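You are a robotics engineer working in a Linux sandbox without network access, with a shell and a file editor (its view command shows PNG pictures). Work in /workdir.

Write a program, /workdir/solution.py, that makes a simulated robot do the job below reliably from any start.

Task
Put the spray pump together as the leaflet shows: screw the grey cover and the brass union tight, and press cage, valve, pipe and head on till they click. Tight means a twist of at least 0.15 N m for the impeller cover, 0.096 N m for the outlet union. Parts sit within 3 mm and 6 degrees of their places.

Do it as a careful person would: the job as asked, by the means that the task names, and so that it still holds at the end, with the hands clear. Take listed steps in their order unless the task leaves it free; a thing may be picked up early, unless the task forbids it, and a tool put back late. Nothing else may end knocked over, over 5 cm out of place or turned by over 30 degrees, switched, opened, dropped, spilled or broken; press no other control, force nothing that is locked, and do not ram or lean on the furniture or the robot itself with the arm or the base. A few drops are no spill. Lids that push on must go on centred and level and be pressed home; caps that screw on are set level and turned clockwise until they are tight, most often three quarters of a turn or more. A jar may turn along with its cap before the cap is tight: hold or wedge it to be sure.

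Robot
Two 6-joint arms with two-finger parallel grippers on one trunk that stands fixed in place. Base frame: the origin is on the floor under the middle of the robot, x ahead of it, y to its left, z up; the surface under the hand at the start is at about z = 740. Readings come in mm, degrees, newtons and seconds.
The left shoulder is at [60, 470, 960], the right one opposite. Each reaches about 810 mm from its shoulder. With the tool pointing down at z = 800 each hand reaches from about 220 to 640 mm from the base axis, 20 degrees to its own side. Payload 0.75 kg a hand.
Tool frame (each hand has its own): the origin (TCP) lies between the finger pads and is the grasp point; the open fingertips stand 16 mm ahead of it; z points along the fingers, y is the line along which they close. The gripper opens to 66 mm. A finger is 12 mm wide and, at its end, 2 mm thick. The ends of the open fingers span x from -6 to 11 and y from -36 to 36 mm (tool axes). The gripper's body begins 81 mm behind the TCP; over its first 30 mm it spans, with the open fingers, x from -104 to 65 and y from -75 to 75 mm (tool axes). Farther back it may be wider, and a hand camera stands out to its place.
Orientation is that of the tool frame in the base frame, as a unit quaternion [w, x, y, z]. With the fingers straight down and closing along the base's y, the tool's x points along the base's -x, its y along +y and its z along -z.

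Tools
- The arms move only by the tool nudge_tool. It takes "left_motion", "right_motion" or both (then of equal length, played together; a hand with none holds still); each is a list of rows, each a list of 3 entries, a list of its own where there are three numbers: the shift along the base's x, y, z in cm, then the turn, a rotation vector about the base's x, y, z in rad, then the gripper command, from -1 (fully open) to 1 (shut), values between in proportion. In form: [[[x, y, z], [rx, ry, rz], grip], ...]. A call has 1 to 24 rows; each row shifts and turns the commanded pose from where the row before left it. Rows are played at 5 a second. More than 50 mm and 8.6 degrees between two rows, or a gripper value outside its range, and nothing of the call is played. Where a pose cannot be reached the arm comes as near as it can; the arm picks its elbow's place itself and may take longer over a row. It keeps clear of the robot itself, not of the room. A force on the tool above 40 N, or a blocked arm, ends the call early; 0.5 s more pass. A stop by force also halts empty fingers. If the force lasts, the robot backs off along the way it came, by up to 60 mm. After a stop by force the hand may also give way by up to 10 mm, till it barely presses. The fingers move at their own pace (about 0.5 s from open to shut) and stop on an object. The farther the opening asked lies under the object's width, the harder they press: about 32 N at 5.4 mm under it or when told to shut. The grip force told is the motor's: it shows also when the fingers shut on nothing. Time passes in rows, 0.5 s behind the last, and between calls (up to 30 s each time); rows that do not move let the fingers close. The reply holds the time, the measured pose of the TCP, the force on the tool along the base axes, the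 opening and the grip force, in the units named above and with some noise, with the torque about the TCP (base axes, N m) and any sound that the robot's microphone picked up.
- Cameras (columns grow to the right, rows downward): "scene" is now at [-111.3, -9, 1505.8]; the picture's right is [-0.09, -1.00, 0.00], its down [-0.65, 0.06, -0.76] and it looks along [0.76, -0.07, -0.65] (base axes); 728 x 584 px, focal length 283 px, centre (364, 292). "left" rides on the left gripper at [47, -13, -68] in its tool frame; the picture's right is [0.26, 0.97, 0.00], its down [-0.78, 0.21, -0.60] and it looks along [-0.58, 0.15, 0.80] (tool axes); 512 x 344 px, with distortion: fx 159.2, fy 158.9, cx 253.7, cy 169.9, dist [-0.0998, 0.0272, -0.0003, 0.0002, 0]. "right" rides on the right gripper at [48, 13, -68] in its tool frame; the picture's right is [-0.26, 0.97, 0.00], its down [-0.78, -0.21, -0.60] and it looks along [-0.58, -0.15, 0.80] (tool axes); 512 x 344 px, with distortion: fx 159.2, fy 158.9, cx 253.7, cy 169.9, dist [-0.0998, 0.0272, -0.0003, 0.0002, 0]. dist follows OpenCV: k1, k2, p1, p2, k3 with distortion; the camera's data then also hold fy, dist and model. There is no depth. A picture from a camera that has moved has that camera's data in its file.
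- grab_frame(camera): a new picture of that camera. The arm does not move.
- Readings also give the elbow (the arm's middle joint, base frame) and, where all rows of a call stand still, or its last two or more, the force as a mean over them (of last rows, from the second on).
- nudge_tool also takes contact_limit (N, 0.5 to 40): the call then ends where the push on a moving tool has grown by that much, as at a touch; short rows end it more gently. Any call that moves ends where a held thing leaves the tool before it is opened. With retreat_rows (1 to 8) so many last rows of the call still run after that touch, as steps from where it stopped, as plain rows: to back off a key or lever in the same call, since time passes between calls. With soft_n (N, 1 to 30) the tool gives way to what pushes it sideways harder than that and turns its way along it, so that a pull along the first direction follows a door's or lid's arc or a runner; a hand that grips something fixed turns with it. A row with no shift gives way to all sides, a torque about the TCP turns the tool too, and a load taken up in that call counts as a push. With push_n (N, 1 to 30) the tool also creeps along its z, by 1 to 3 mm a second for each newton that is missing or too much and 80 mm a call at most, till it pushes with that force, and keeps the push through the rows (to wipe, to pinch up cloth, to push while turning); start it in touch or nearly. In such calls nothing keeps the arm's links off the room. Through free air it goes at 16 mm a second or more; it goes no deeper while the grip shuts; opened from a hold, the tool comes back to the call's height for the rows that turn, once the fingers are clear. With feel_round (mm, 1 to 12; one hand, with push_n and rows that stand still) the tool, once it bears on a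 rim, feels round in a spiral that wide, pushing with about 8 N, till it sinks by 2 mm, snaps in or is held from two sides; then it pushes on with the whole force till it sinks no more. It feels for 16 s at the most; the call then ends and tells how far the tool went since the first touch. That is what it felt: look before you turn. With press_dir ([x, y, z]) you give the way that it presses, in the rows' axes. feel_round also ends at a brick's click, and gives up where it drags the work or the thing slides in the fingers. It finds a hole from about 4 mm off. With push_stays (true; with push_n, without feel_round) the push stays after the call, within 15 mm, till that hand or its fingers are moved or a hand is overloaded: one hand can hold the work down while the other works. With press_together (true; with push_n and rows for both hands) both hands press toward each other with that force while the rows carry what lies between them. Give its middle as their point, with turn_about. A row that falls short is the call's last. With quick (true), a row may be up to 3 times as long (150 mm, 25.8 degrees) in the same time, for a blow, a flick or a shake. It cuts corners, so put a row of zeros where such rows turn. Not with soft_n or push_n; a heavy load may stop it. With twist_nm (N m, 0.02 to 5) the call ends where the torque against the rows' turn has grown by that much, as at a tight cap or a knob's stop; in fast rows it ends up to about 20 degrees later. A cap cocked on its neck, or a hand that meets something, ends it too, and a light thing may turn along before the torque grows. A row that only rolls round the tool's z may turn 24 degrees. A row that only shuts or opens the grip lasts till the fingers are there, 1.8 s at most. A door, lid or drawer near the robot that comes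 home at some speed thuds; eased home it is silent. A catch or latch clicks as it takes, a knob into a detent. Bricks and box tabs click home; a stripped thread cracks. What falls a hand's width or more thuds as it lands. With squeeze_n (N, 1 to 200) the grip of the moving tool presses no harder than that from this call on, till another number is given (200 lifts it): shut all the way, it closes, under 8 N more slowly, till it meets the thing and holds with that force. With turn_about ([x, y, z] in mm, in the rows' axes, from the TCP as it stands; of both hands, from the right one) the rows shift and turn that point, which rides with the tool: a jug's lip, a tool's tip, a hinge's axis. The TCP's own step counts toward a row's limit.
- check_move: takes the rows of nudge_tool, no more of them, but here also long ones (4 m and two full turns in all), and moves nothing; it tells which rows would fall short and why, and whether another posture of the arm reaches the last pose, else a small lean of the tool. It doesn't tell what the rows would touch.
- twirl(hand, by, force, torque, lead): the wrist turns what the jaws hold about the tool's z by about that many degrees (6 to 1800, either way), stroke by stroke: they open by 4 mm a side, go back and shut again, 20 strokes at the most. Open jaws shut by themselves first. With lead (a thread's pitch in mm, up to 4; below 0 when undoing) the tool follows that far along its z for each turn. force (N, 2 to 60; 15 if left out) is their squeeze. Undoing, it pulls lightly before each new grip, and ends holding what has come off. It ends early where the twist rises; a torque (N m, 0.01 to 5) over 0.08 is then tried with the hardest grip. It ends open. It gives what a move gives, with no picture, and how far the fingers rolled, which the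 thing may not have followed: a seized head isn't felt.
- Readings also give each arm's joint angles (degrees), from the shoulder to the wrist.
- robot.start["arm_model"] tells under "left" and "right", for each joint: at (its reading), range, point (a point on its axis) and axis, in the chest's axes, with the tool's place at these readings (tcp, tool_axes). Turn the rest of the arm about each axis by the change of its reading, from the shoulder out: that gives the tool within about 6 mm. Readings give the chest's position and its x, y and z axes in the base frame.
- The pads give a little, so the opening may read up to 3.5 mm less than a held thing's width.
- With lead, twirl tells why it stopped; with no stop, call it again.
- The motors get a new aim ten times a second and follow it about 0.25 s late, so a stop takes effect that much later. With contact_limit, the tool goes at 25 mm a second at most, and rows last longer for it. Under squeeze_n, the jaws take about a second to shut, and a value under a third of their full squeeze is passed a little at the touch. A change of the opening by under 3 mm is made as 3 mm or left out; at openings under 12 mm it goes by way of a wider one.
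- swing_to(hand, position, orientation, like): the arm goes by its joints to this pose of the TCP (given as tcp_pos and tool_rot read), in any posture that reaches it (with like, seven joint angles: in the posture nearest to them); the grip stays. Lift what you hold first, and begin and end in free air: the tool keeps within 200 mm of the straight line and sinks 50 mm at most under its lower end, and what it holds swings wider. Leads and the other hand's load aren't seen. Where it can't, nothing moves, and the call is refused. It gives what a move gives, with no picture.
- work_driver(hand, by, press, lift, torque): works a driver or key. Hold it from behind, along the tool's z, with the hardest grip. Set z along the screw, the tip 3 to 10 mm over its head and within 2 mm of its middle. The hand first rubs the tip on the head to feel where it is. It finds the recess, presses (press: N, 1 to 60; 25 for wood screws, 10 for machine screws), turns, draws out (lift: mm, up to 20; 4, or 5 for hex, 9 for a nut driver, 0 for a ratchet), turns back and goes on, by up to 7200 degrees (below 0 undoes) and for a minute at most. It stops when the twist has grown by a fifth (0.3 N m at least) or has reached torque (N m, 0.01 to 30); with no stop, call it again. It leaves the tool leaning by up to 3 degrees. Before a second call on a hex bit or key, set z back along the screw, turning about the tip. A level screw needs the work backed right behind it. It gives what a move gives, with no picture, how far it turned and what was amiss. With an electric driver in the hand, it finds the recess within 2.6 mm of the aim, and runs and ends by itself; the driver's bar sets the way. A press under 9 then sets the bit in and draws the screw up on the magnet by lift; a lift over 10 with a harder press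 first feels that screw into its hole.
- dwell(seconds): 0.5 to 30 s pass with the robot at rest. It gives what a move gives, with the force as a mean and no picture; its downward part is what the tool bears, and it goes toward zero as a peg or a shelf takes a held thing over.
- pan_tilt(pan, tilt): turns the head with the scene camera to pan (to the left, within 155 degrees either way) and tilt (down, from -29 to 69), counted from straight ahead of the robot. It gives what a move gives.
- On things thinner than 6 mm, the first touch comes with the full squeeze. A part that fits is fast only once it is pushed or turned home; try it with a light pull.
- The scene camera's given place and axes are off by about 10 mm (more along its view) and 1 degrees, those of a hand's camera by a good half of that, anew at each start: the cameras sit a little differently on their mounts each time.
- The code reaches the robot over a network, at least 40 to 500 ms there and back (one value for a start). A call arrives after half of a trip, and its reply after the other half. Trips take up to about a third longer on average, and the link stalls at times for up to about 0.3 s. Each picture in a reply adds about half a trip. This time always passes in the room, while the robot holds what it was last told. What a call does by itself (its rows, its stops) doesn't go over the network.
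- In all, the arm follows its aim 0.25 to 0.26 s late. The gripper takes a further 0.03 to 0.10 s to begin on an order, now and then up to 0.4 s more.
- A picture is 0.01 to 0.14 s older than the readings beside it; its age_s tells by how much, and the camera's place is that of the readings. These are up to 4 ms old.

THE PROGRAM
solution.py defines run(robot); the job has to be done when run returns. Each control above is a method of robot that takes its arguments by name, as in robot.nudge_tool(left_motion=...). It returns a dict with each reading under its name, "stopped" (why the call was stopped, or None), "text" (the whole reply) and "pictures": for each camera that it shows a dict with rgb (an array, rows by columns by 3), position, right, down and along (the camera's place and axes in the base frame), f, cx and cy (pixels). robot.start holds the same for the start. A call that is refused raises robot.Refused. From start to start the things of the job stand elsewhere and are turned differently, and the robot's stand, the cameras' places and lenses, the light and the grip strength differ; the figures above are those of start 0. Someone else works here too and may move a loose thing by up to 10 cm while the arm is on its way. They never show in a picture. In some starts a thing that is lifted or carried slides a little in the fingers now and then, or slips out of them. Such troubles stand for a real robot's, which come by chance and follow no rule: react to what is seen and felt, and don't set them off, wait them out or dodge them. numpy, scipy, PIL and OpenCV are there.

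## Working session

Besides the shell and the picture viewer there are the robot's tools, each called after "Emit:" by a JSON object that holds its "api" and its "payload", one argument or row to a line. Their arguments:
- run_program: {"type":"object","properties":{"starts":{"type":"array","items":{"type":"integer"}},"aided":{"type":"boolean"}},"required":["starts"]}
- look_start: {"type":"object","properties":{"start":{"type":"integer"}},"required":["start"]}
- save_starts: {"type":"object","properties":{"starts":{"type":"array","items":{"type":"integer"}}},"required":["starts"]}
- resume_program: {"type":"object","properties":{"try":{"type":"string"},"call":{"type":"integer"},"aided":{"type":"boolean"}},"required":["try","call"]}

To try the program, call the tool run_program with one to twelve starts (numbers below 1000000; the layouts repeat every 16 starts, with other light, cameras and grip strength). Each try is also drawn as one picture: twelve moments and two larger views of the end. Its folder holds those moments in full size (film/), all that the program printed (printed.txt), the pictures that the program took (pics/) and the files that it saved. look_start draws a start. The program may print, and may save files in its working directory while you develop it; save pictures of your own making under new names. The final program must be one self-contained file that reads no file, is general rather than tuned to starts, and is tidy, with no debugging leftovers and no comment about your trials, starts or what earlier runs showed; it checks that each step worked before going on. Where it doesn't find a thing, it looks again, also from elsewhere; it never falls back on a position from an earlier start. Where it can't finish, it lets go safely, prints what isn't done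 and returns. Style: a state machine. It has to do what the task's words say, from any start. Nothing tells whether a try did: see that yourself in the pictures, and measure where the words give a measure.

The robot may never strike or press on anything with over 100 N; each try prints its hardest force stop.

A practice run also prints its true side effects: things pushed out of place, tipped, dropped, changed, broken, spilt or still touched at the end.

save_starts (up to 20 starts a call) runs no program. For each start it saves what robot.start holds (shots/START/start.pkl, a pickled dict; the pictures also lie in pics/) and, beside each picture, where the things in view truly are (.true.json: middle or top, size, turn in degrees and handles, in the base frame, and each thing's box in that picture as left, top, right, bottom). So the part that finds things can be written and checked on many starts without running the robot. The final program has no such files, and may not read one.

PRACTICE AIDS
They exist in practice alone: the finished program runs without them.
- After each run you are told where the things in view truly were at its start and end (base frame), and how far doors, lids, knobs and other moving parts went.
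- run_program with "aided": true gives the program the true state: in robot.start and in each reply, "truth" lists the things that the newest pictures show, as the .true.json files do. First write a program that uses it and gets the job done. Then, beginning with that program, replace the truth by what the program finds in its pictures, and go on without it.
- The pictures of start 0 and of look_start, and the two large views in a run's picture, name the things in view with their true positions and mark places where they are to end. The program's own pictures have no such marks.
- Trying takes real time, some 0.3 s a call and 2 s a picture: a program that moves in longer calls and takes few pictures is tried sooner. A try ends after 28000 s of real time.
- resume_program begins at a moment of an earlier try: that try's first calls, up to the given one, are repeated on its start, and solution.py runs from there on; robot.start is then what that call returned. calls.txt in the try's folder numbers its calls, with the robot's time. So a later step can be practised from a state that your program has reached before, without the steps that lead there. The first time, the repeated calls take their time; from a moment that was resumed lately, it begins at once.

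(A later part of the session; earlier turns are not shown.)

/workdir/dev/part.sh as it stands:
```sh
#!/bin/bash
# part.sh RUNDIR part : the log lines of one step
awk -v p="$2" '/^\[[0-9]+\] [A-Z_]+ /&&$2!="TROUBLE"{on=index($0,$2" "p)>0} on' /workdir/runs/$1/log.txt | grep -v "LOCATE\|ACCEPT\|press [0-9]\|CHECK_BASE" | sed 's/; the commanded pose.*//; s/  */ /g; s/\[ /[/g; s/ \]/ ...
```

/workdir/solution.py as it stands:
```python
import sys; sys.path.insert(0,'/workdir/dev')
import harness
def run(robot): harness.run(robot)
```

View /workdir/pics/m.png

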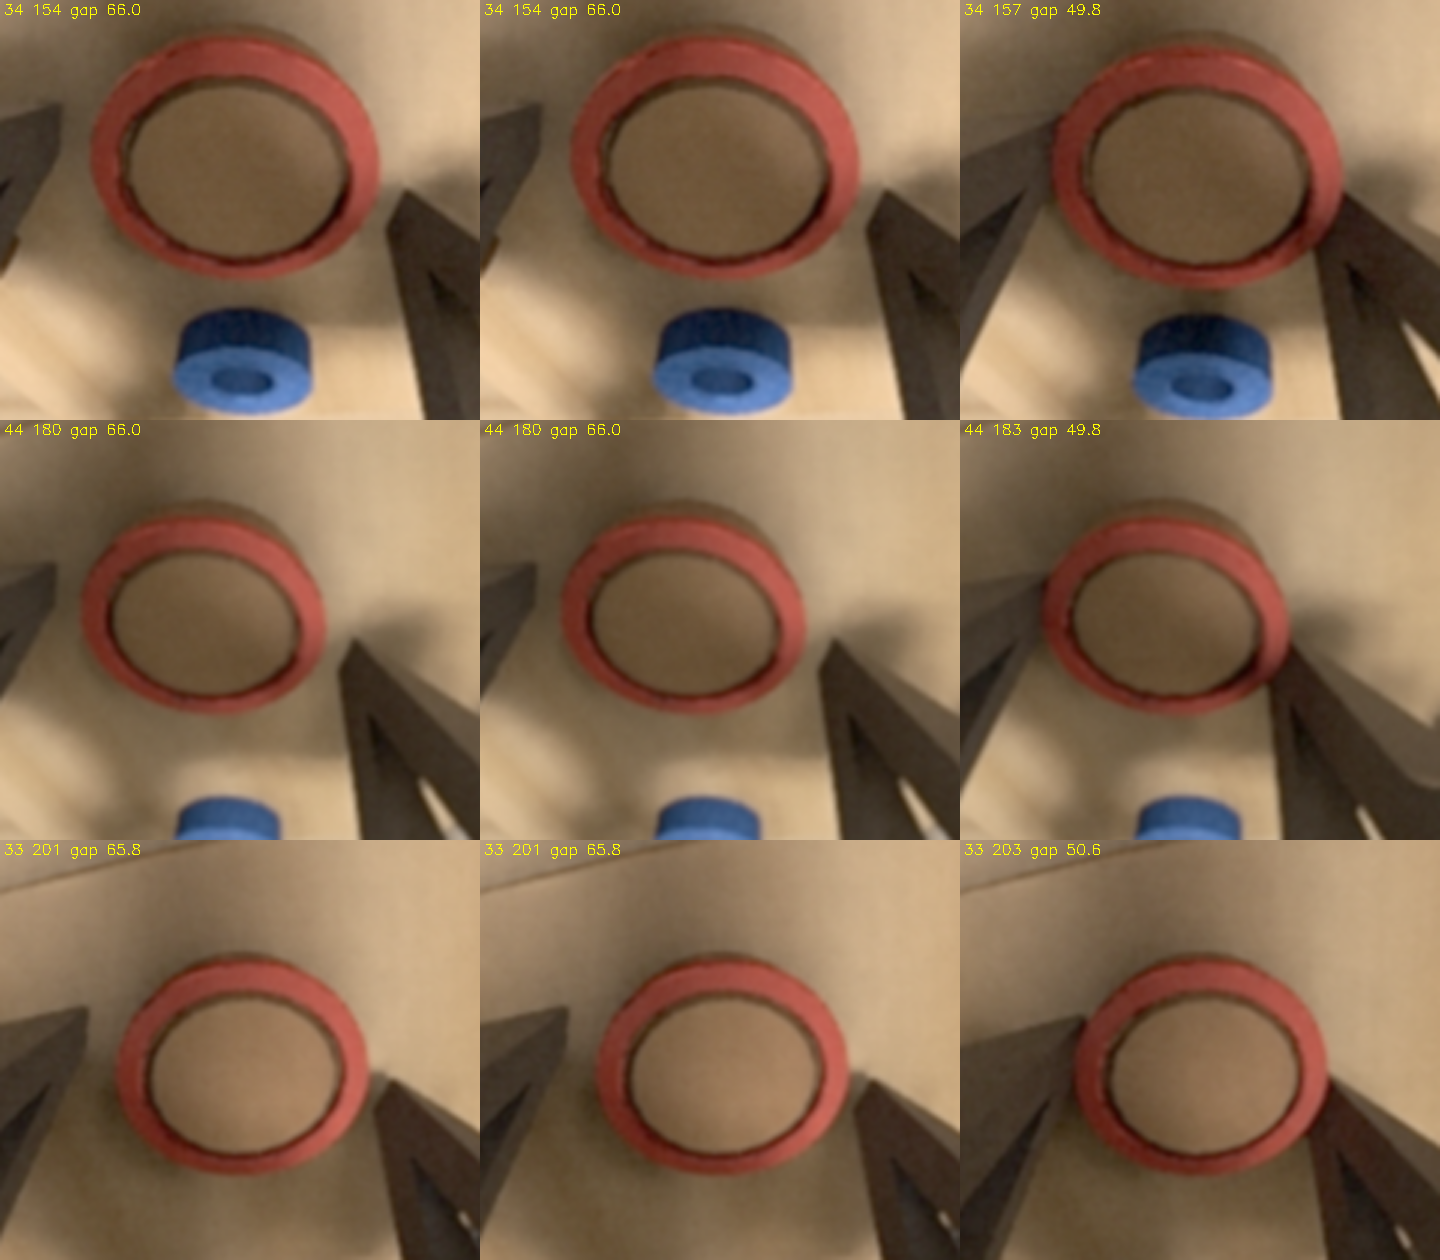

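```bash
cd /workdir && ls runs | sed -n '20,34p' | tr '\n' ' '; grep -l "seal" runs/0[23]*/solution.py | tr '\n' ' '; for r in $(grep -l "seal" runs/02*/solution.py | xargs -n1 dirname); do echo "== $r"; grep -n "squeeze\|shut" $r/solution.py | cut -c1-170 | head -4; grep -i "gap\|left the" $r/printed.txt | cut -c1-130 | head -9; done 2>/dev/null | head -90
```

```text
018_start3 019_start3 020_start3 021_start3 022_start3 023_start3 024_start3 025_start3 026_start3 027_start3 028_start3 029_start3 030_start3 031_start3 032_start3 runs/024_start3/solution.py runs/025_start3/solution.py runs/026_start3/solution.py runs/027_start3/solution.py runs/028_start3/solution.py runs/029_start3/solution.py runs/030_start3/solution.py runs/031_start3/solution.py == runs/024_start3
shut impeller tcp [482.7 109.9 800.2] [-0.6  1.8 -3.8] F [-4.6  4.   0.1] Mz 0.01 gap 28.1 33.5 left_mean force: [-4.24, 3.66, 0.4
shut seal tcp [517.8 186.3 772.3] [-1.8  1.8 -4.7] F [-2.9  1.3  1.6] Mz 0.03 gap 50.0 7.0 left_mean force: [-2.5, 1.53, 0.81] | r
shut cover tcp [519.8 268.7 786.9] [ 0.1  0.9 -1.1] F [-3.4  1.5  3.1] Mz -0.05 gap 16.7 32.8 left_mean force: [-2.96, 1.16, 1.99]
== runs/025_start3
4 4 3 5 5 5 [40] took body tcp [568.5 -52.6 810.4] F [-3.2 -2.5  5.1] Mz 0.09 gap 39.6 left_mean force: [1.43, -0.32, -0.36] | rig
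   lifted True [591.0, -45.0, 804.0] 1 gap 39.6 pad in part [-22.4  -0.2  58.2] axis [-27.9   0.1 -49.7] body 0.74/163/0.8 blue 0.
[102] took body tcp [287.5  25.2 811.2] F [-1.  -3.9  1. ] Mz 0.04 gap 39.4 left_mean force: [0.13, -0.16, 0.06] | right_mean forc
   lifted True [300.0, 5.0, 802.0] 1 gap 39.4 pad in part [-21.7   0.8  59. ] axis [  0.   -0.6 -57. ] body 0.77/203/0.8 impe 0.78
[159] took impeller tcp [482.2 110.5 804.4] F [-0.7  1.   2.2] Mz -0.04 gap 7.8 left_mean force: [-1.13, 1.15, 1.31] | right_mean 
   lifted True [477.0, 112.0, 799.0] 1 gap 7.8 pad in part [-0.7  0.8 42.5] axis [ -9.7   0.5 -56.2] impe 0.87/41/0.2 seal 0.79/10
[192] in tcp [285.6  24.5 814.1] F [-0.1  1.4  1. ] Mz 0.03 gap 7.7  False impeller true[-1.   1.3 20. ] tilt 3 yaw -18.0 est[-0.4
== runs/026_start3
[213] took seal tcp [522.6 183.6 775.1] F [-2.   2.5  3.6] Mz -0.05 gap 50.5 left_mean force: [-1.72, 1.16, 2.56] | right_mean for
   lifted False [516.0, 186.0, 763.0] 0 gap 37.7 pad in part [-0.3  0.2  1.9] axis [  0.2  -1.  -57. ] seal 0.20/74/1.4 cove 0.74/
== runs/027_start3
[215] took tcp [522.  183.2 773.4] F [-1.7  0.7  2.4] Mz 0.06 gap 50.5 left_mean force: [-1.37, 1.22, 1.83] | right_mean force: [0
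[254] took tcp [524.8 180.3 774.4] F [-2.1  1.4  1.7] Mz 0.02 gap 49.5 left_mean force: [-1.64, 1.39, 1.14] | right_mean force: [0
== runs/028_start3
212 (200, 4.5, 0, 7) tilt0 0 gap 49.6 32.8 [-0.3  0.2  3.7] -> [ 0.8 -0.5 14.6] 0.0 [ 1. -1.  0.] 0 ring [0. 0. 0.]
243 (15, 4.5, 0, 7) tilt0 0 gap 50.2 12.1 [-0.4  0.3  1.9] -> [ 1.1 -0.4 17.3] 30.9 [0. 0. 0.] 0 ring [0. 0. 0.]
266 (15, 4.5, 25, 4) tilt0 0 gap 50.0 12.6 [0.1 0.  4.3] -> [-0.2 -1.3 12.6] 16.2 [0. 0. 0.] 0 ring [0. 0. 0.]
288 (8, 4.5, 25, 4) tilt0 0 gap 50.3 6.8 [ 0.3 -0.2  2.6] -> [-0.6 -2.1 17.5] 30.6 [-2.  1.  0.] 3 ring [-1.  0.  0.]
314 (200, 1.5, 25, 4) tilt0 3 gap 49.6 32.4 [ 0.5 -0.2  0.3] -> [-2.1 -0.3 11. ] 4.6 [14. 12.  0.] 24 ring [0. 0. 0.]
336 (15, 1.5, 25, 4) tilt0 23 gap 45.1 13.0 [0.2 0.3 1. ] -> [-5.8  1.3  8.7] 44.4 [-5.  1.  7.] 25 ring [ -7. -12.   4.]
358 (200, 1.5, 0, 10) tilt0 22 gap 44.0 32.6 [-0.2 -0.4  1. ] -> [-1.2  0.2 10.3] 44.0 [-1.  0. 10.] 25 ring [-2.  1.  7.]
== runs/029_start3
[210] took tcp [522.1 184.6 769.1] F [-2.7  0.6  3.2] Mz -0.02 gap 49.5  32.7 [-1.1  0.6 -4.4]
[242] took tcp [521.6 183.5 767.8] F [-4.3  3.   1.6] Mz 0.0 gap 46.4  3.4 [-0.7  0.  -5.5]
```

```bash
cd /workdir && for r in 029 030; do echo "== $r"; cat runs/${r}_start3/solution.py | cut -c1-260 | head -30; cat runs/${r}_start3/printed.txt | sed 's/left_mean.*//' | cut -c1-200 | head -40; done
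```

```text
== 029
import sys; sys.path.insert(0,'/workdir/dev')
from exp import *
def run(robot):
    x=X(robot,'/workdir/runs/025_start3/ck_imp.pkl'); R,L,H,P=x.R,x.L,x.H,x.P; p=P['seal']
    try:
        for sq,h in ((200,-4),(4,-4)):
            GRIPS['seal']=Grip(0,h,51,sq)
            c,T=H.plan.grasps(L,p,66,[0])[0]; p0=p.pose; H.take(L,p,T,66); x.st(L,'took',L.read('grip_force'),apply(inverse(p.local),PAD))
            z=L.pose
            for k in range(1,9):
                st=L.follow([L.solve(shifted(z,[0,0,k*2]))]); x.W.snap(L); t=x.rb.tr['seal']; print('  ',x.rb.n,L.pose[:3,3]-z[:3,3],L.gap,L.read('grip_force'),np.array(L.read('wrist_force')),t['centre'],t['tilt'],t['foot_top_z'],x.rb.tr['white ring']['centre'
            if t['centre'][2]>768: break
            H.release(L,66); x.W.put(p,p0,doubt([2,2,.5],.3))
    finally: x.done()
[210] took tcp [522.1 184.6 769.1] F [-2.7  0.6  3.2] Mz -0.02 gap 49.5  32.7 [-1.1  0.6 -4.4]
   212 [ 0.8 -0.7  1.5] 45.1 32.6 [ 6.7 -4.6 -0.2] [519.0, 186.0, 765.0] 3 [762.0, 768.0] [580.0, 202.0, 755.0] 
   214 [-0.7 -0.1  2.6] 45.2 32.9 [ 1.6 -1.  -3.7] [516.0, 187.0, 764.0] 4 [760.0, 768.0] [579.0, 205.0, 755.0] 
   216 [-1.3  0.1  4.8] 46.2 33.7 [-1.8  0.4 -2.2] [521.0, 184.0, 765.0] 9 [758.0, 773.0] [579.0, 204.0, 755.0] 
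   218 [-1.1  0.5  6.2] 48.6 32.6 [ 5.  -2.5 -2.9] [522.0, 184.0, 765.0] 9 [758.0, 772.0] [579.0, 204.0, 755.0] 
   220 [-1.6  0.6  7.1] 44.4 22.5 [ 5.  -3.7 -1.1] [522.0, 184.0, 765.0] 9 [758.0, 772.0] [579.0, 204.0, 755.0] 
   222 [-0.9  1.4 10.4] 44.2 33.2 [ 0.9 -0.9 -1.9] [527.0, 182.0, 765.0] 11 [757.0, 773.0] [579.0, 205.0, 755.0] 
   224 [-1.   1.5 11.4] 40.0 32.4 [-1.6 -0.3 -2.1] [527.0, 182.0, 765.0] 12 [756.0, 773.0] [579.0, 205.0, 755.0] 
   226 [ 0.   1.1 13.6] 20.7 33.9 [ 0.6 -0.4 -2.7] [530.0, 180.0, 767.0] 10 [760.0, 775.0] [579.0, 205.0, 755.0] 
[242] took tcp [521.6 183.5 767.8] F [-4.3  3.   1.6] Mz 0.0 gap 46.4  3.4 [-0.7  0.  -5.5]
   244 [ 0.9 -0.3  2.2] 46.2 3.7 [ 2.8 -2.  -2.8] [532.0, 181.0, 764.0] 26 [748.0, 780.0] [580.0, 206.0, 755.0] 
   246 [0.7 0.2 3.7] 45.9 1.9 [ 2.  -1.2 -2.9] [531.0, 181.0, 765.0] 26 [749.0, 781.0] [580.0, 206.0, 755.0] 
   248 [0.9 0.5 4.4] 45.4 3.1 [ 4.1 -3.1 -5.3] [535.0, 180.0, 760.0] 22 [748.0, 772.0] [580.0, 206.0, 755.0] 
   250 [-0.9  2.5  4.5] 45.4 2.4 [ 0.  -0.4 -3.9] [533.0, 182.0, 760.0] 22 [748.0, 773.0] [578.0, 208.0, 755.0] 
   252 [-1.2  2.1  5.6] 45.4 3.2 [ 1.2 -0.1 -5.2] [533.0, 181.0, 761.0] 23 [749.0, 773.0] [578.0, 207.0, 756.0] 
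   254 [-0.   1.3 10.2] 45.6 3.2 [ 1.4 -0.8 -4.5] [534.0, 180.0, 765.0] 24 [752.0, 777.0] [579.0, 206.0, 758.0] 
   256 [ 0.3  0.4 11.8] 45.6 3.0 [ 1.2  0.  -4.3] [534.0, 179.0, 766.0] 25 [753.0, 778.0] [579.0, 206.0, 758.0] 
   258 [-0.3 -0.5 16.5] 45.6 3.5 [ 8.1 -3.9 -3.6] [533.0, 179.0, 770.0] 27 [757.0, 782.0] [578.0, 205.0, 760.0] 
== 030
import sys; sys.path.insert(0,'/workdir/dev')
from exp import *
def run(robot):
    x=X(robot,'/workdir/runs/025_start3/ck_imp.pkl'); R,L,H,P=x.R,x.L,x.H,x.P; p=P['seal']
    try:
        for sq,h,shut,step in ((200,1,49.5,5),(200,1,48.8,5),(200,1,50,5),(1,1,0,5),(200,1,48,5)):
            GRIPS['seal']=Grip(0,h,51,sq,shut)
            c,T=H.plan.grasps(L,p,66,[0])[0]; p0=p.pose; H.take(L,p,T,66); z=L.pose; t0=x.rb.tr['seal']; b0=x.rb.tr['white ring']['centre']
            print(x.rb.n,(sq,h,shut,step),'tilt0',t0['tilt'],'gap',L.gap,L.read('grip_force'),apply(inverse(p.local),PAD),end=' -> ')
            L.line(shifted(z,[0,0,16]),step=step,turn=8); H.look(L,p); t=x.rb.tr['seal']
            print(L.pose[:3,3]-z[:3,3],L.gap,L.read('grip_force'),np.array(t['centre'])-t0['centre'],t['tilt'],'ring',np.array(x.rb.tr['white ring']['centre'])-b0,x.text(),x.fits()[:16])
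            if t['centre'][2]>768:
                U=lambda h:H.holding_at(L,L.pose[:3,:3],p0[:3,3]+[0,0,h]); H.steer(L,lambda:U(7),.7,p); H.approach(L,U(1.5),step=3)
            H.release(L,66); L.line(shifted(z,[0,0,30])); x.W.put(p,p0,doubt([3,3,.5],.3)); H.look(L,p)
    finally: x.done()
214 (200, 1, 49.5, 5) tilt0 0 gap 50.7 4.3 [ 0.   0.  -1.1] -> [-0.8  0.6  8.6] 49.5 0.7 [-1.  1.  4.] 0 ring [0. 0. 0.] stopped in row 4 (left hand): the held thing left the tool; the commanded pose 
235 (200, 1, 48.8, 5) tilt0 0 gap 50.3 8.9 [-0.3  0.3  1.1] -> [ 0.   0.1 12.8] 47.4 0.1 [0. 1. 0.] 0 ring [0. 0. 0.] stopped in row 4 (left hand): the held thing left the tool; the commanded pose is 
259 (200, 1, 50, 5) tilt0 0 gap 50.7 1.9 [-0.8  0.6  1.2] -> [-1.5  1.2 13.3] 50.3 1.1 [-2.  1. 12.] 1 ring [0. 0. 0.]  seal 0.73/93/1.5
328 (1, 1, 0, 5) tilt0 0 gap 50.5 4.0 [-0.7  0.4  0.1] -> [-1.2  0.9 14.2] 38.9 0.0 [-1.  0.  0.] 0 ring [0. 0. 0.] stopped in row 5 (left hand): the held thing left the tool; the commanded pose is no
355 (200, 1, 48, 5) tilt0 0 gap 50.0 9.5 [-0.1  0.   1.7] -> [-0.9  1.  10.1] 47.1 0.0 [-1.  1.  0.] 0 ring [-1.  1.  0.] stopped in row 4 (left hand): the held thing left the tool; the commanded pose
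```

```bash
cd /workdir && for s in 36 37 38 39 40 44 45 46; do for p in blue white; do echo "== $s $p: $(dev/part.sh 047_start$s $p 200 | grep "took\|LEFT\|RECOVER\|hold \|touch\|held\|PUSH\|ASSESS\|TROUBLE" | sed 's/axis.*//; s/ pad.*//; s/est.*true/true/; s/ring //; s/ F [-0-9.]*$//; s/ F [-0-9.]* true/ /; s/touch F.*short by/touch/; s/left slant/L/; s/cost.*//; s/ASSESS [a-z]* /A /; s/RECOVER [a-z]* /REC /; s/^\[[0-9]*\] //; s/gap //; s/TROUBLE /T /; s/true//' | uniq | head -18 | tr '\n' ';' | cut -c1-520)"; done; done
```

```text
== 36 blue: A [580 117 756]/0/172;hold L 20 ;took 37.8;held 37.8 [578 119 789]/0/170;held 37.8 [0.5 1.5 129]/2;T insert it is not in the hand;REC [0.5 -0.5 68]/0;A [0.5 -0.5 68]/0;
== 36 white: A [576 202 755]/0/164;hold L 10 ;took 40.6;T fetch it is not in the hand;REC [576 202 755]/0/165;A [576 202 755]/0/165;hold L -10 ;! r4 LEFT;took 38.1;held 38.1 [568 207 775]/1/162;held 38.1 [-1.5 0.5 125]/3;held 39.5 [1.5 1.5 92]/2;A [1.5 0.5 82]/0;
== 37 blue: A [590 170 756]/0/-172;hold L 20 ;! r3 LEFT;took 38.9;held 38.9 [584 173 776]/0/-172;held 38.9 [-0.1 5.5 124]/1;held 38.7 [-2.1 2.5 93]/9;held 38.7 [1.9 1.5 95]/17;A [-0.1 0.5 68]/0;
== 37 white: A [473 101 755]/0/-171;hold L 10 ;touch [0.3 -0.3 8.1];took 40.7;T fetch it is not in the hand;REC [474 101 755]/0/-171;A [474 101 755]/0/-171;hold L 0 ;took 38.3;held 38.3 [474 102 794]/0/-171;! r7 LEFT;T insert the left arm was stopped (r7 LEFT;REC [433 80 839]/2/-142;held 38.1 [430 84 857]/4/-142;held 38.3 [390 209 794]/3/-30;A [389 209 746]/0/-30;hold L 0 ;! r4 LEFT;
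== 38 blue: A [586 118 756]/0/138;hold L -30 ;! r2 LEFT;took 40.0;held 39.7 [579 123 774]/0/137;held 39.7 [-0.2 2.8 124]/1;held 39.7 [0.8 -0.2 83]/8;held 39.4 [-0.2 -0.2 68]/0;T insert a pose is out of reach;REC [-0.2 -0.2 68]/0;T recover a pose is out of reach;REC [-0.2 -0.2 68]/0;T recover a pose is out of reach;REC [-0.2 -0.2 68]/0;T recover a pose is out of reach;REC [-0.2 -0.2 68]/0;T recover a pose is out of reach;REC [-0.2 -0.2 68]/0;
== 38 white: 
== 39 blue: A [633 83 756]/0/46;hold L 40 ;! r2 LEFT;took 38.7;held 38.7 [626 89 768]/1/47;held 38.7 [3.1 -0.1 129]/1;held 39.9 [1.1 -0.1 90]/7;A [0.1 -0.1 68]/0;
== 39 white: A [595 180 755]/0/178;hold L 10 ;took 40.5;T fetch it is not in the hand;REC [594 180 755]/0/-179;A [594 180 755]/0/-179;hold L -20 ;! r4 LEFT;took 38.1;held 38.1 [587 183 774]/0/-176;held 38.1 [-2.9 2.9 127]/4;held 37.8 [0.1 -0.1 91]/7;A [1.1 -0.1 82]/0;
== 40 blue: A [637 136 756]/0/-39;hold L -30 ;took 40.0;held 39.7 [637 136 784]/0/-37;held 39.7 [1.4 -0.9 129]/3;T insert the body is not to be seen;REC [1.4 -0.9 129]/3;held 39.7 [1.4 -1.9 160]/2;held 39.7 [392 207 808]/43/108;A [393 205 747]/0/101;hold L 0 ;took 39.0;held 38.7 [393 203 786]/0/99;held 38.7 [0.4 -5.9 126]/2;! r2 LEFT;held 39.7 [-0.6 1.1 86]/20;A [-0.6 0.1 68]/0;
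== 40 white: A [627 208 755]/0/-176;hold L 20 ;took 39.0;held 39.0 [630 207 795]/1/-176;held 39.0 [1.4 1.1 130]/2;held 39.0 [-0.6 2.1 95]/4;A [0.4 0.1 82]/0;
== 44 blue: A [619 167 756]/0/105;hold L -30 ;took 39.4;held 39.3 [618 169 791]/0/106;held 39.3 [0.5 -0 127]/1;T insert the body is not to be seen;REC [0.5 -0 127]/1;held 39.3 [-1.5 2 159]/2;held 39.3 [385 216 808]/46/-6;A [386 228 747]/0/-6;hold L 0 ;! r3 LEFT;took 38.1;held 38.0 [381 232 778]/1/-8;held 38.0 [-0.5 6 124]/4;held 38.0 [-0.5 2 95]/2;touch [0.4 -1 9.5];A [-0.5 -1 68]/0;
== 44 white: A [652 269 751]/16/177;hold L -40 ;took 38.8;held 38.8 [650 271 787]/16/177;held 38.8 [3.5 2 131]/6;held 38.8 [1.5 1 94]/5;A [0.5 -1 82]/0;
== 45 blue: A [601 28 756]/0/92;hold L -40 ;took 38.1;held 38.1 [599 31 787]/0/93;held 38.1 [3.9 -2.7 127]/9;held 37.8 [-0.1 -0.7 92]/1;A [0.9 0.3 68]/0;
== 45 white: A [636 112 753]/22/-2;hold L -50 ;took 40.3;held 40.3 [638 111 787]/21/0;held 40.3 [1.9 -7.7 128]/2;held 40.0 [-1.1 0.3 82]/0;A [-0.1 0.3 82]/0;
== 46 blue: A [636 88 756]/0/-13;hold L -40 ;! r4 LEFT;took 38.8;held 38.5 [631 90 770]/2/-25;held 38.5 [1.6 1.5 122]/7;held 38.5 [0.6 -0.5 92]/3;A [-0.4 -0.5 68]/0;
== 46 white: A [593 208 755]/0/7;hold L 20 ;took 40.9;T fetch it is not in the hand;REC [592 209 755]/0/7;A [592 209 755]/0/7;hold L -20 ;! r4 LEFT;took 38.1;held 37.8 [584 214 775]/1/10;held 37.8 [-0.4 -2.5 128]/4;held 37.8 [-0.4 0.5 92]/3;A [-0.4 0.5 82]/0;
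```

```bash
cd /workdir; wc -l src/*.py; ls runs | tail -20
```

```text
   99 src/a_base.py
  224 src/b_arm.py
  156 src/c_shapes.py
  224 src/d_sight.py
  268 src/e_world.py
   74 src/e_x_find.py
  254 src/f_plan.py
  345 src/g_skills.py
  222 src/h_job.py
 1866 total
045_start18
045_start22
045_start25
045_start27
045_start29
045_start31
046_start32
046_start35
047_start33
047_start34
047_start36
047_start37
047_start38
047_start39
047_start40
047_start41
047_start43
047_start44
047_start45
047_start46
```

```bash
cd /workdir; cat src/a_base.py src/b_arm.py
```

```text
"""Assembles the spray pump as its leaflet shows, with two arms and their hand cameras.

Lengths are in mm and angles in degrees unless said otherwise. A pose is a 4 x 4 matrix.
"""
import functools
import itertools
import math
import re
from collections import namedtuple

import cv2
import numpy as np
from scipy.spatial.transform import Rotation

TABLE, BOARD, BOSS = 740.0, 749.0, 761.0
WORK_AREA = np.array([[185.0, -580.0], [765.0, 480.0]])
UP = np.array([0.0, 0.0, 1.0])


# ------------------------------------------------------------------ geometry

def unit(v):
    v = np.asarray(v, float)
    return v / (np.linalg.norm(v, axis=-1, keepdims=True) + 1e-12)


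def norm(v):
    return float(np.linalg.norm(v))


def rot_y(angle):
    c, s = math.cos(math.radians(angle)), math.sin(math.radians(angle))
    return np.array([[c, 0, s], [0, 1, 0], [-s, 0, c]])


def rot_z(angle):
    c, s = math.cos(math.radians(angle)), math.sin(math.radians(angle))
    return np.array([[c, -s, 0], [s, c, 0], [0, 0, 1]])


def from_rotvec(v):
    return cv2.Rodrigues(np.array(v, float))[0]


def to_rotvec(R):
    return Rotation.from_matrix(R).as_rotvec()


def pose(R=np.eye(3), p=(0, 0, 0)):
    T = np.eye(4)
    T[:3, :3], T[:3, 3] = R, p
    return T


def inverse(T):
    return pose(T[:3, :3].T, -T[:3, :3].T @ T[:3, 3])


def apply(T, points):
    return np.asarray(points, float) @ T[:3, :3].T + T[:3, 3]


def shifted(T, by):
    return pose(T[:3, :3], T[:3, 3] + by)


def from_twist(x):
    """The pose of a shift (mm) and a rotation vector (rad)."""
    return pose(from_rotvec(x[3:]), x[:3])


def to_twist(T):
    return np.r_[T[:3, 3], to_rotvec(T[:3, :3])]


def angle_between(a, b):
    return math.degrees(math.acos(np.clip(unit(a) @ unit(b), -1, 1)))


def heading_of(v):
    return math.degrees(math.atan2(v[1], v[0]))


def wrap(angle):
    return (angle + 180) % 360 - 180


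def turn_onto(a, b):
    """The least rotation that takes direction a to direction b."""
    axis = np.cross(a, b)
    if norm(axis) < 1e-9:
        axis = np.cross(a, [0.6, 0.8, 0.1])
    return from_rotvec(unit(axis) * math.radians(angle_between(a, b)))


def tool_axes(heading, lean=0.0, roll=0.0):
    """Fingers down, leaning towards the heading; without roll the hand camera is behind them."""
    return rot_z(heading) @ rot_y(180 - lean) @ rot_z(roll)


# ------------------------------------------------------------------ arms

UPPER_ARM, FOREARM, HAND, ELBOW_CRANK = 305.9, 300.0, 199.7, 11.31
JOINT_LOW = np.array([-170, -60, 20, -165, 8, -170.0])
JOINT_HIGH = np.array([170, 68, 165, 165, 122, 170.0])
JOINT_STIFFNESS = np.array([2.6, 5.0, 2.8, 1.0, 0.9, 1.0])
JOINT_SLACK = np.array([0.25, 0.6, 0.4, 0.15, 0.12, 0.2])
FULL_GAP, TIPS = 66.0, 16.6
CAMERA_PLACE = np.array([47.5, 12.7, -67.8])
CAMERA_AXES = np.array([[-0.256, 0.9667, 0.0], [-0.7754, -0.205, -0.5972], [-0.5773, -0.153, 0.802]]).T


class Trouble(Exception):
    """A step did not go as it should; the state machine decides what follows."""


class Arm:
    """One arm. Its joints read a little wrong (offset) and trail their aim by friction (slack)."""

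    def __init__(self, robot, side, readings):
        self.robot, self.side, self.readings = robot, side, readings
        self.sign = 1 if side == "right" else -1
        self.shoulder = np.array(robot.start["arm_model"][side]["point"][1]) + robot.start["chest position"]
        mirror = np.diag([1, self.sign, 1])
        axes = Rotation.from_matrix(mirror @ CAMERA_AXES @ np.diag([self.sign, 1, 1])).as_matrix()
        self.told_mount = pose(axes, mirror @ CAMERA_PLACE)
        self.mount = self.told_mount.copy()
        self.offset = np.zeros(6)
        self.way, self.clicked = np.ones(6), False
        self.update(readings)
        self.command, self.droop = self.q_read, np.zeros(6)
        self.opening = FULL_GAP

    # kinematics

    def chain(self, q):
        """The elbow's place, the forearm's frame at the wrist and the tool's pose."""
        base = rot_z(q[0])
        elbow = self.shoulder + (base @ rot_y(q[1] + ELBOW_CRANK))[:, 2] * UPPER_ARM
        fore = base @ rot_y(q[1] + q[2])
        wrist = elbow + fore[:, 2] * FOREARM
        R = fore @ rot_z(q[3]) @ rot_y(q[4]) @ rot_z(q[5])
        return elbow, pose(fore, wrist), pose(R, wrist + R[:, 2] * HAND)

    def forward(self, q):
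        return self.chain(q)[2]

    def solve(self, T):
        """The joint angles for a tool pose, or None beyond the arm's length."""
        w = T[:3, 3] - T[:3, 2] * HAND - self.shoulder
        d = norm(w)
        if not 60 < d < UPPER_ARM + FOREARM - 0.01:
            return None
        bend = math.degrees(math.acos((d * d - UPPER_ARM ** 2 - FOREARM ** 2) / (2 * UPPER_ARM * FOREARM)))
        rise = math.degrees(math.acos(w[2] / d) - math.acos((d * d + UPPER_ARM ** 2 - FOREARM ** 2) / (2 * d * UPPER_ARM)))
        M = (rot_z(heading_of(w)) @ rot_y(rise + bend)).T @ T[:3, :3]
        return np.array([heading_of(w), rise - ELBOW_CRANK, bend + ELBOW_CRANK, heading_of(M[:, 2]),
                         angle_between(M[:, 2], UP), heading_of([-M[2, 0], M[2, 1]])])

    def joints_for(self, T, margin=0.0):
        """The joint angles for a tool pose if they lie within the joints' ranges, else None."""
        q = self.solve(T)
        if q is not None and (JOINT_LOW + margin <= q - self.offset).all() and (q - self.offset <= JOINT_HIGH - margin).all():
            return q
        return None

    def jacobian(self, q):
        """Tool shift (m) and turn (rad) for each radian of each joint, in the base frame."""
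        T = self.forward(q)
        columns = []
        for step in np.eye(6) * 0.01:
            U = self.forward(q + step)
            columns.append(np.r_[(U[:3, 3] - T[:3, 3]) / 1000, to_rotvec(U[:3, :3] @ T[:3, :3].T)])
        return np.array(columns).T / math.radians(0.01)

    def bearing(self, p):
        return heading_of(np.asarray(p)[:2] - self.shoulder[:2])

    # readings

    def read(self, name):
        return self.readings[f"{self.side}_{name}"]

    def listen(self, reply):
        self.clicked |= re.search(r"heard:.*(snap|click)", reply["text"]) is not None

    def update(self, reply):
        self.readings.update(reply)
        self.listen(reply)
        w, x, y, z = self.read("tool_rot")
        self.q_read = np.delete(self.read("joint angles"), 2) * [self.sign, 1, 1, self.sign, 1, self.sign]
        self.note(pose(Rotation.from_quat([x, y, z, w]).as_matrix(), self.read("tcp_pos")))

    def note(self, T):
        """A tool pose that was read tells the joints more finely than their own readings do."""
        q = self.solve(T)
        if q is not None and np.abs(q - self.q_read).max() < 5:
            self.q_read = q

    @property
    def q(self):
        return self.q_read + self.offset

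    @property
    def pose(self):
        return self.forward(self.q)

    @property
    def camera(self):
        return self.pose @ self.mount

    @property
    def lead(self):
        return self.command - self.droop - self.q_read

    @lead.setter
    def lead(self, lead):
        self.droop = self.command - self.q_read - lead

    @property
    def gap(self):
        return self.read("finger_gap")

    @property
    def push(self):
        return self.read("wrist_force")[2]

    # motion

    def play(self, aims, **options):
        """Sends joint aims as rows and returns why they were stopped, if they were."""
        for first in range(0, len(aims), 24):
            commands = [self.command] + [q - self.offset + self.droop for q in aims[first:first + 24]]
            poses = [self.forward(q) for q in commands]
            grip = 1 - 2 * self.opening / FULL_GAP
            rows = [[((b[:3, 3] - a[:3, 3]) / 10).tolist(), to_rotvec(b[:3, :3] @ a[:3, :3].T).tolist(), grip]
                    for a, b in zip(poses, poses[1:])]
            reply = self.robot.nudge_tool(**{f"{self.side}_motion": rows}, **options)
            self.update(reply)
            self.command = commands[-1]
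            if reply["stopped"] or "out of reach" in reply["text"]:
                self.relax()
                return reply["stopped"] or "out of reach"
        return None

    def relax(self):
        """Makes the measured pose the commanded one, so that the command is known again."""
        self.command, self.droop = self.q_read, np.zeros(6)
        T = self.forward(self.command)
        x, y, z, w = Rotation.from_matrix(T[:3, :3]).as_quat()
        self.update(self.robot.swing_to(hand=self.side, position=T[:3, 3].tolist(), orientation=[w, x, y, z],
                                      like=self.read("joint angles")))

    def follow(self, path, rest=1, **options):
        """Goes through joint angles in free air, each aimed ahead by the slack that friction leaves."""
        reached, lead = self.q, self.lead
        way, travel, aims = np.zeros(6), np.zeros(6), []
        for q in path:
            step = np.where(np.abs(q - reached) > 0.15, q - reached, 0)
            travel = np.where(step * way < 0, 0, travel) + np.abs(step)
            way = np.where(step != 0, np.sign(step), way)
            reached = reached + step
            lead = np.where(step != 0, way * JOINT_SLACK, lead)
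            aims.append(q + lead)
        stopped = self.play(aims + aims[-1:] * rest, **options)
        self.way = np.where(way == 0, self.way, way)
        if not stopped:
            self.lead = np.where(travel > 1, way * JOINT_SLACK, np.clip(self.lead, -JOINT_SLACK - 0.3, JOINT_SLACK + 0.3))
        return stopped

    def inch(self, T, upright=0.6):
        """A short move. The big joints stick and slip, so they rest where a slight tilt of the tool will do."""
        start, here, lead = self.q, self.pose, self.lead
        weights = np.array([3, 3, upright, 1.5, 1.5, 1.5])
        A = self.jacobian(start) * (weights * np.repeat([math.radians(1000), 1], 3))[:, None]
        b = np.r_[T[:3, 3] - here[:3, 3], np.degrees(to_rotvec(T[:3, :3] @ here[:3, :3].T))] * weights
        choices = []
        for big in ([], [0], [1], [2], [0, 1], [0, 2], [1, 2], [0, 1, 2]):
            change, used = np.zeros(6), big + [3, 4, 5]
            change[used] = np.linalg.solve(A[:, used].T @ A[:, used] + 0.2 * np.eye(len(used)), A[:, used].T @ b)
            turned = change * self.way < 0
            cost = norm(A @ change - b) ** 2 + sum((1, 1, 2)[j] + (1, 8, 4)[j] * turned[j] for j in big)
            choices.append((cost, change, turned))
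        _, change, turned = min(choices, key=lambda choice: choice[0])
        self.way = np.where(turned, -self.way, self.way)
        backlash = np.minimum(np.abs(change[3:]), 0.2)
        lead = np.where(turned, np.r_[self.way[:3] * JOINT_SLACK[:3] * 0.7, lead[3:] + self.way[3:] * backlash], lead)
        rows = max(1, math.ceil(norm(T[:3, 3] - here[:3, 3]) / 2))
        return self.play([start + lead + 0.85 * change * min(1, (k + 1) / rows) for k in range(rows + 1)])

    def line_path(self, T, step=20.0, turn=5.0, start=None):
        start = self.pose if start is None else start
        shift, spin = T[:3, 3] - start[:3, 3], to_rotvec(T[:3, :3] @ start[:3, :3].T)
        n = max(1, math.ceil(norm(shift) / step), math.ceil(math.degrees(norm(spin)) / turn))
        path = [self.joints_for(pose(from_rotvec(spin * t) @ start[:3, :3], start[:3, 3] + shift * t), margin=-4)
                for t in np.arange(1, n + 1) / n]
        if any(q is None for q in path):
            raise Trouble("a pose is out of reach")
        return path

    def joint_path(self, q, start=None, step=30.0, turn=6.0):
        start = self.q if start is None else start
        probes = [self.forward(start + (q - start) * t) for t in np.linspace(0, 1, 9)]
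        moves = np.array([to_twist(inverse(a) @ b) for a, b in zip(probes, probes[1:])])
        rows = max(np.linalg.norm(moves[:, :3], axis=1).max() / step, np.degrees(np.linalg.norm(moves[:, 3:], axis=1).max()) / turn)
        n = max(1, math.ceil(8 * rows))
        return [start + (q - start) * t for t in np.arange(1, n + 1) / n]

    def open_to(self, opening, rows=2, **options):
        self.opening = min(max(opening, 0.0), FULL_GAP)
        return self.play([self.q + self.lead] * rows, **options)

    def roll(self, by, step=22.0, rest=1, **options):
        rows = max(1, math.ceil(abs(by) / step))
        return self.play([self.q + self.lead + [0, 0, 0, 0, 0, by * min(1, (k + 1) / rows)] for k in range(rows + rest)], **options)

    def press(self, force, at, rows=2):
        """Moves the joints' aims until their torques have a point that rides with the tool bear down with this force."""
        wanted = np.r_[force * UP, np.cross(at - self.pose[:3, 3], force * UP) / 1000]
        missing = self.jacobian(self.q).T @ (np.r_[self.read("wrist_force"), self.read("moment")] - wanted)
        change = missing / JOINT_STIFFNESS * [1, 1, 1, 1, 1, 0]
        self.way = np.where(np.abs(change) > 0.2, np.sign(change), self.way)
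        return self.play([self.q + self.lead + change * min(1, (k + 1) / rows) for k in range(rows + 2)])
```

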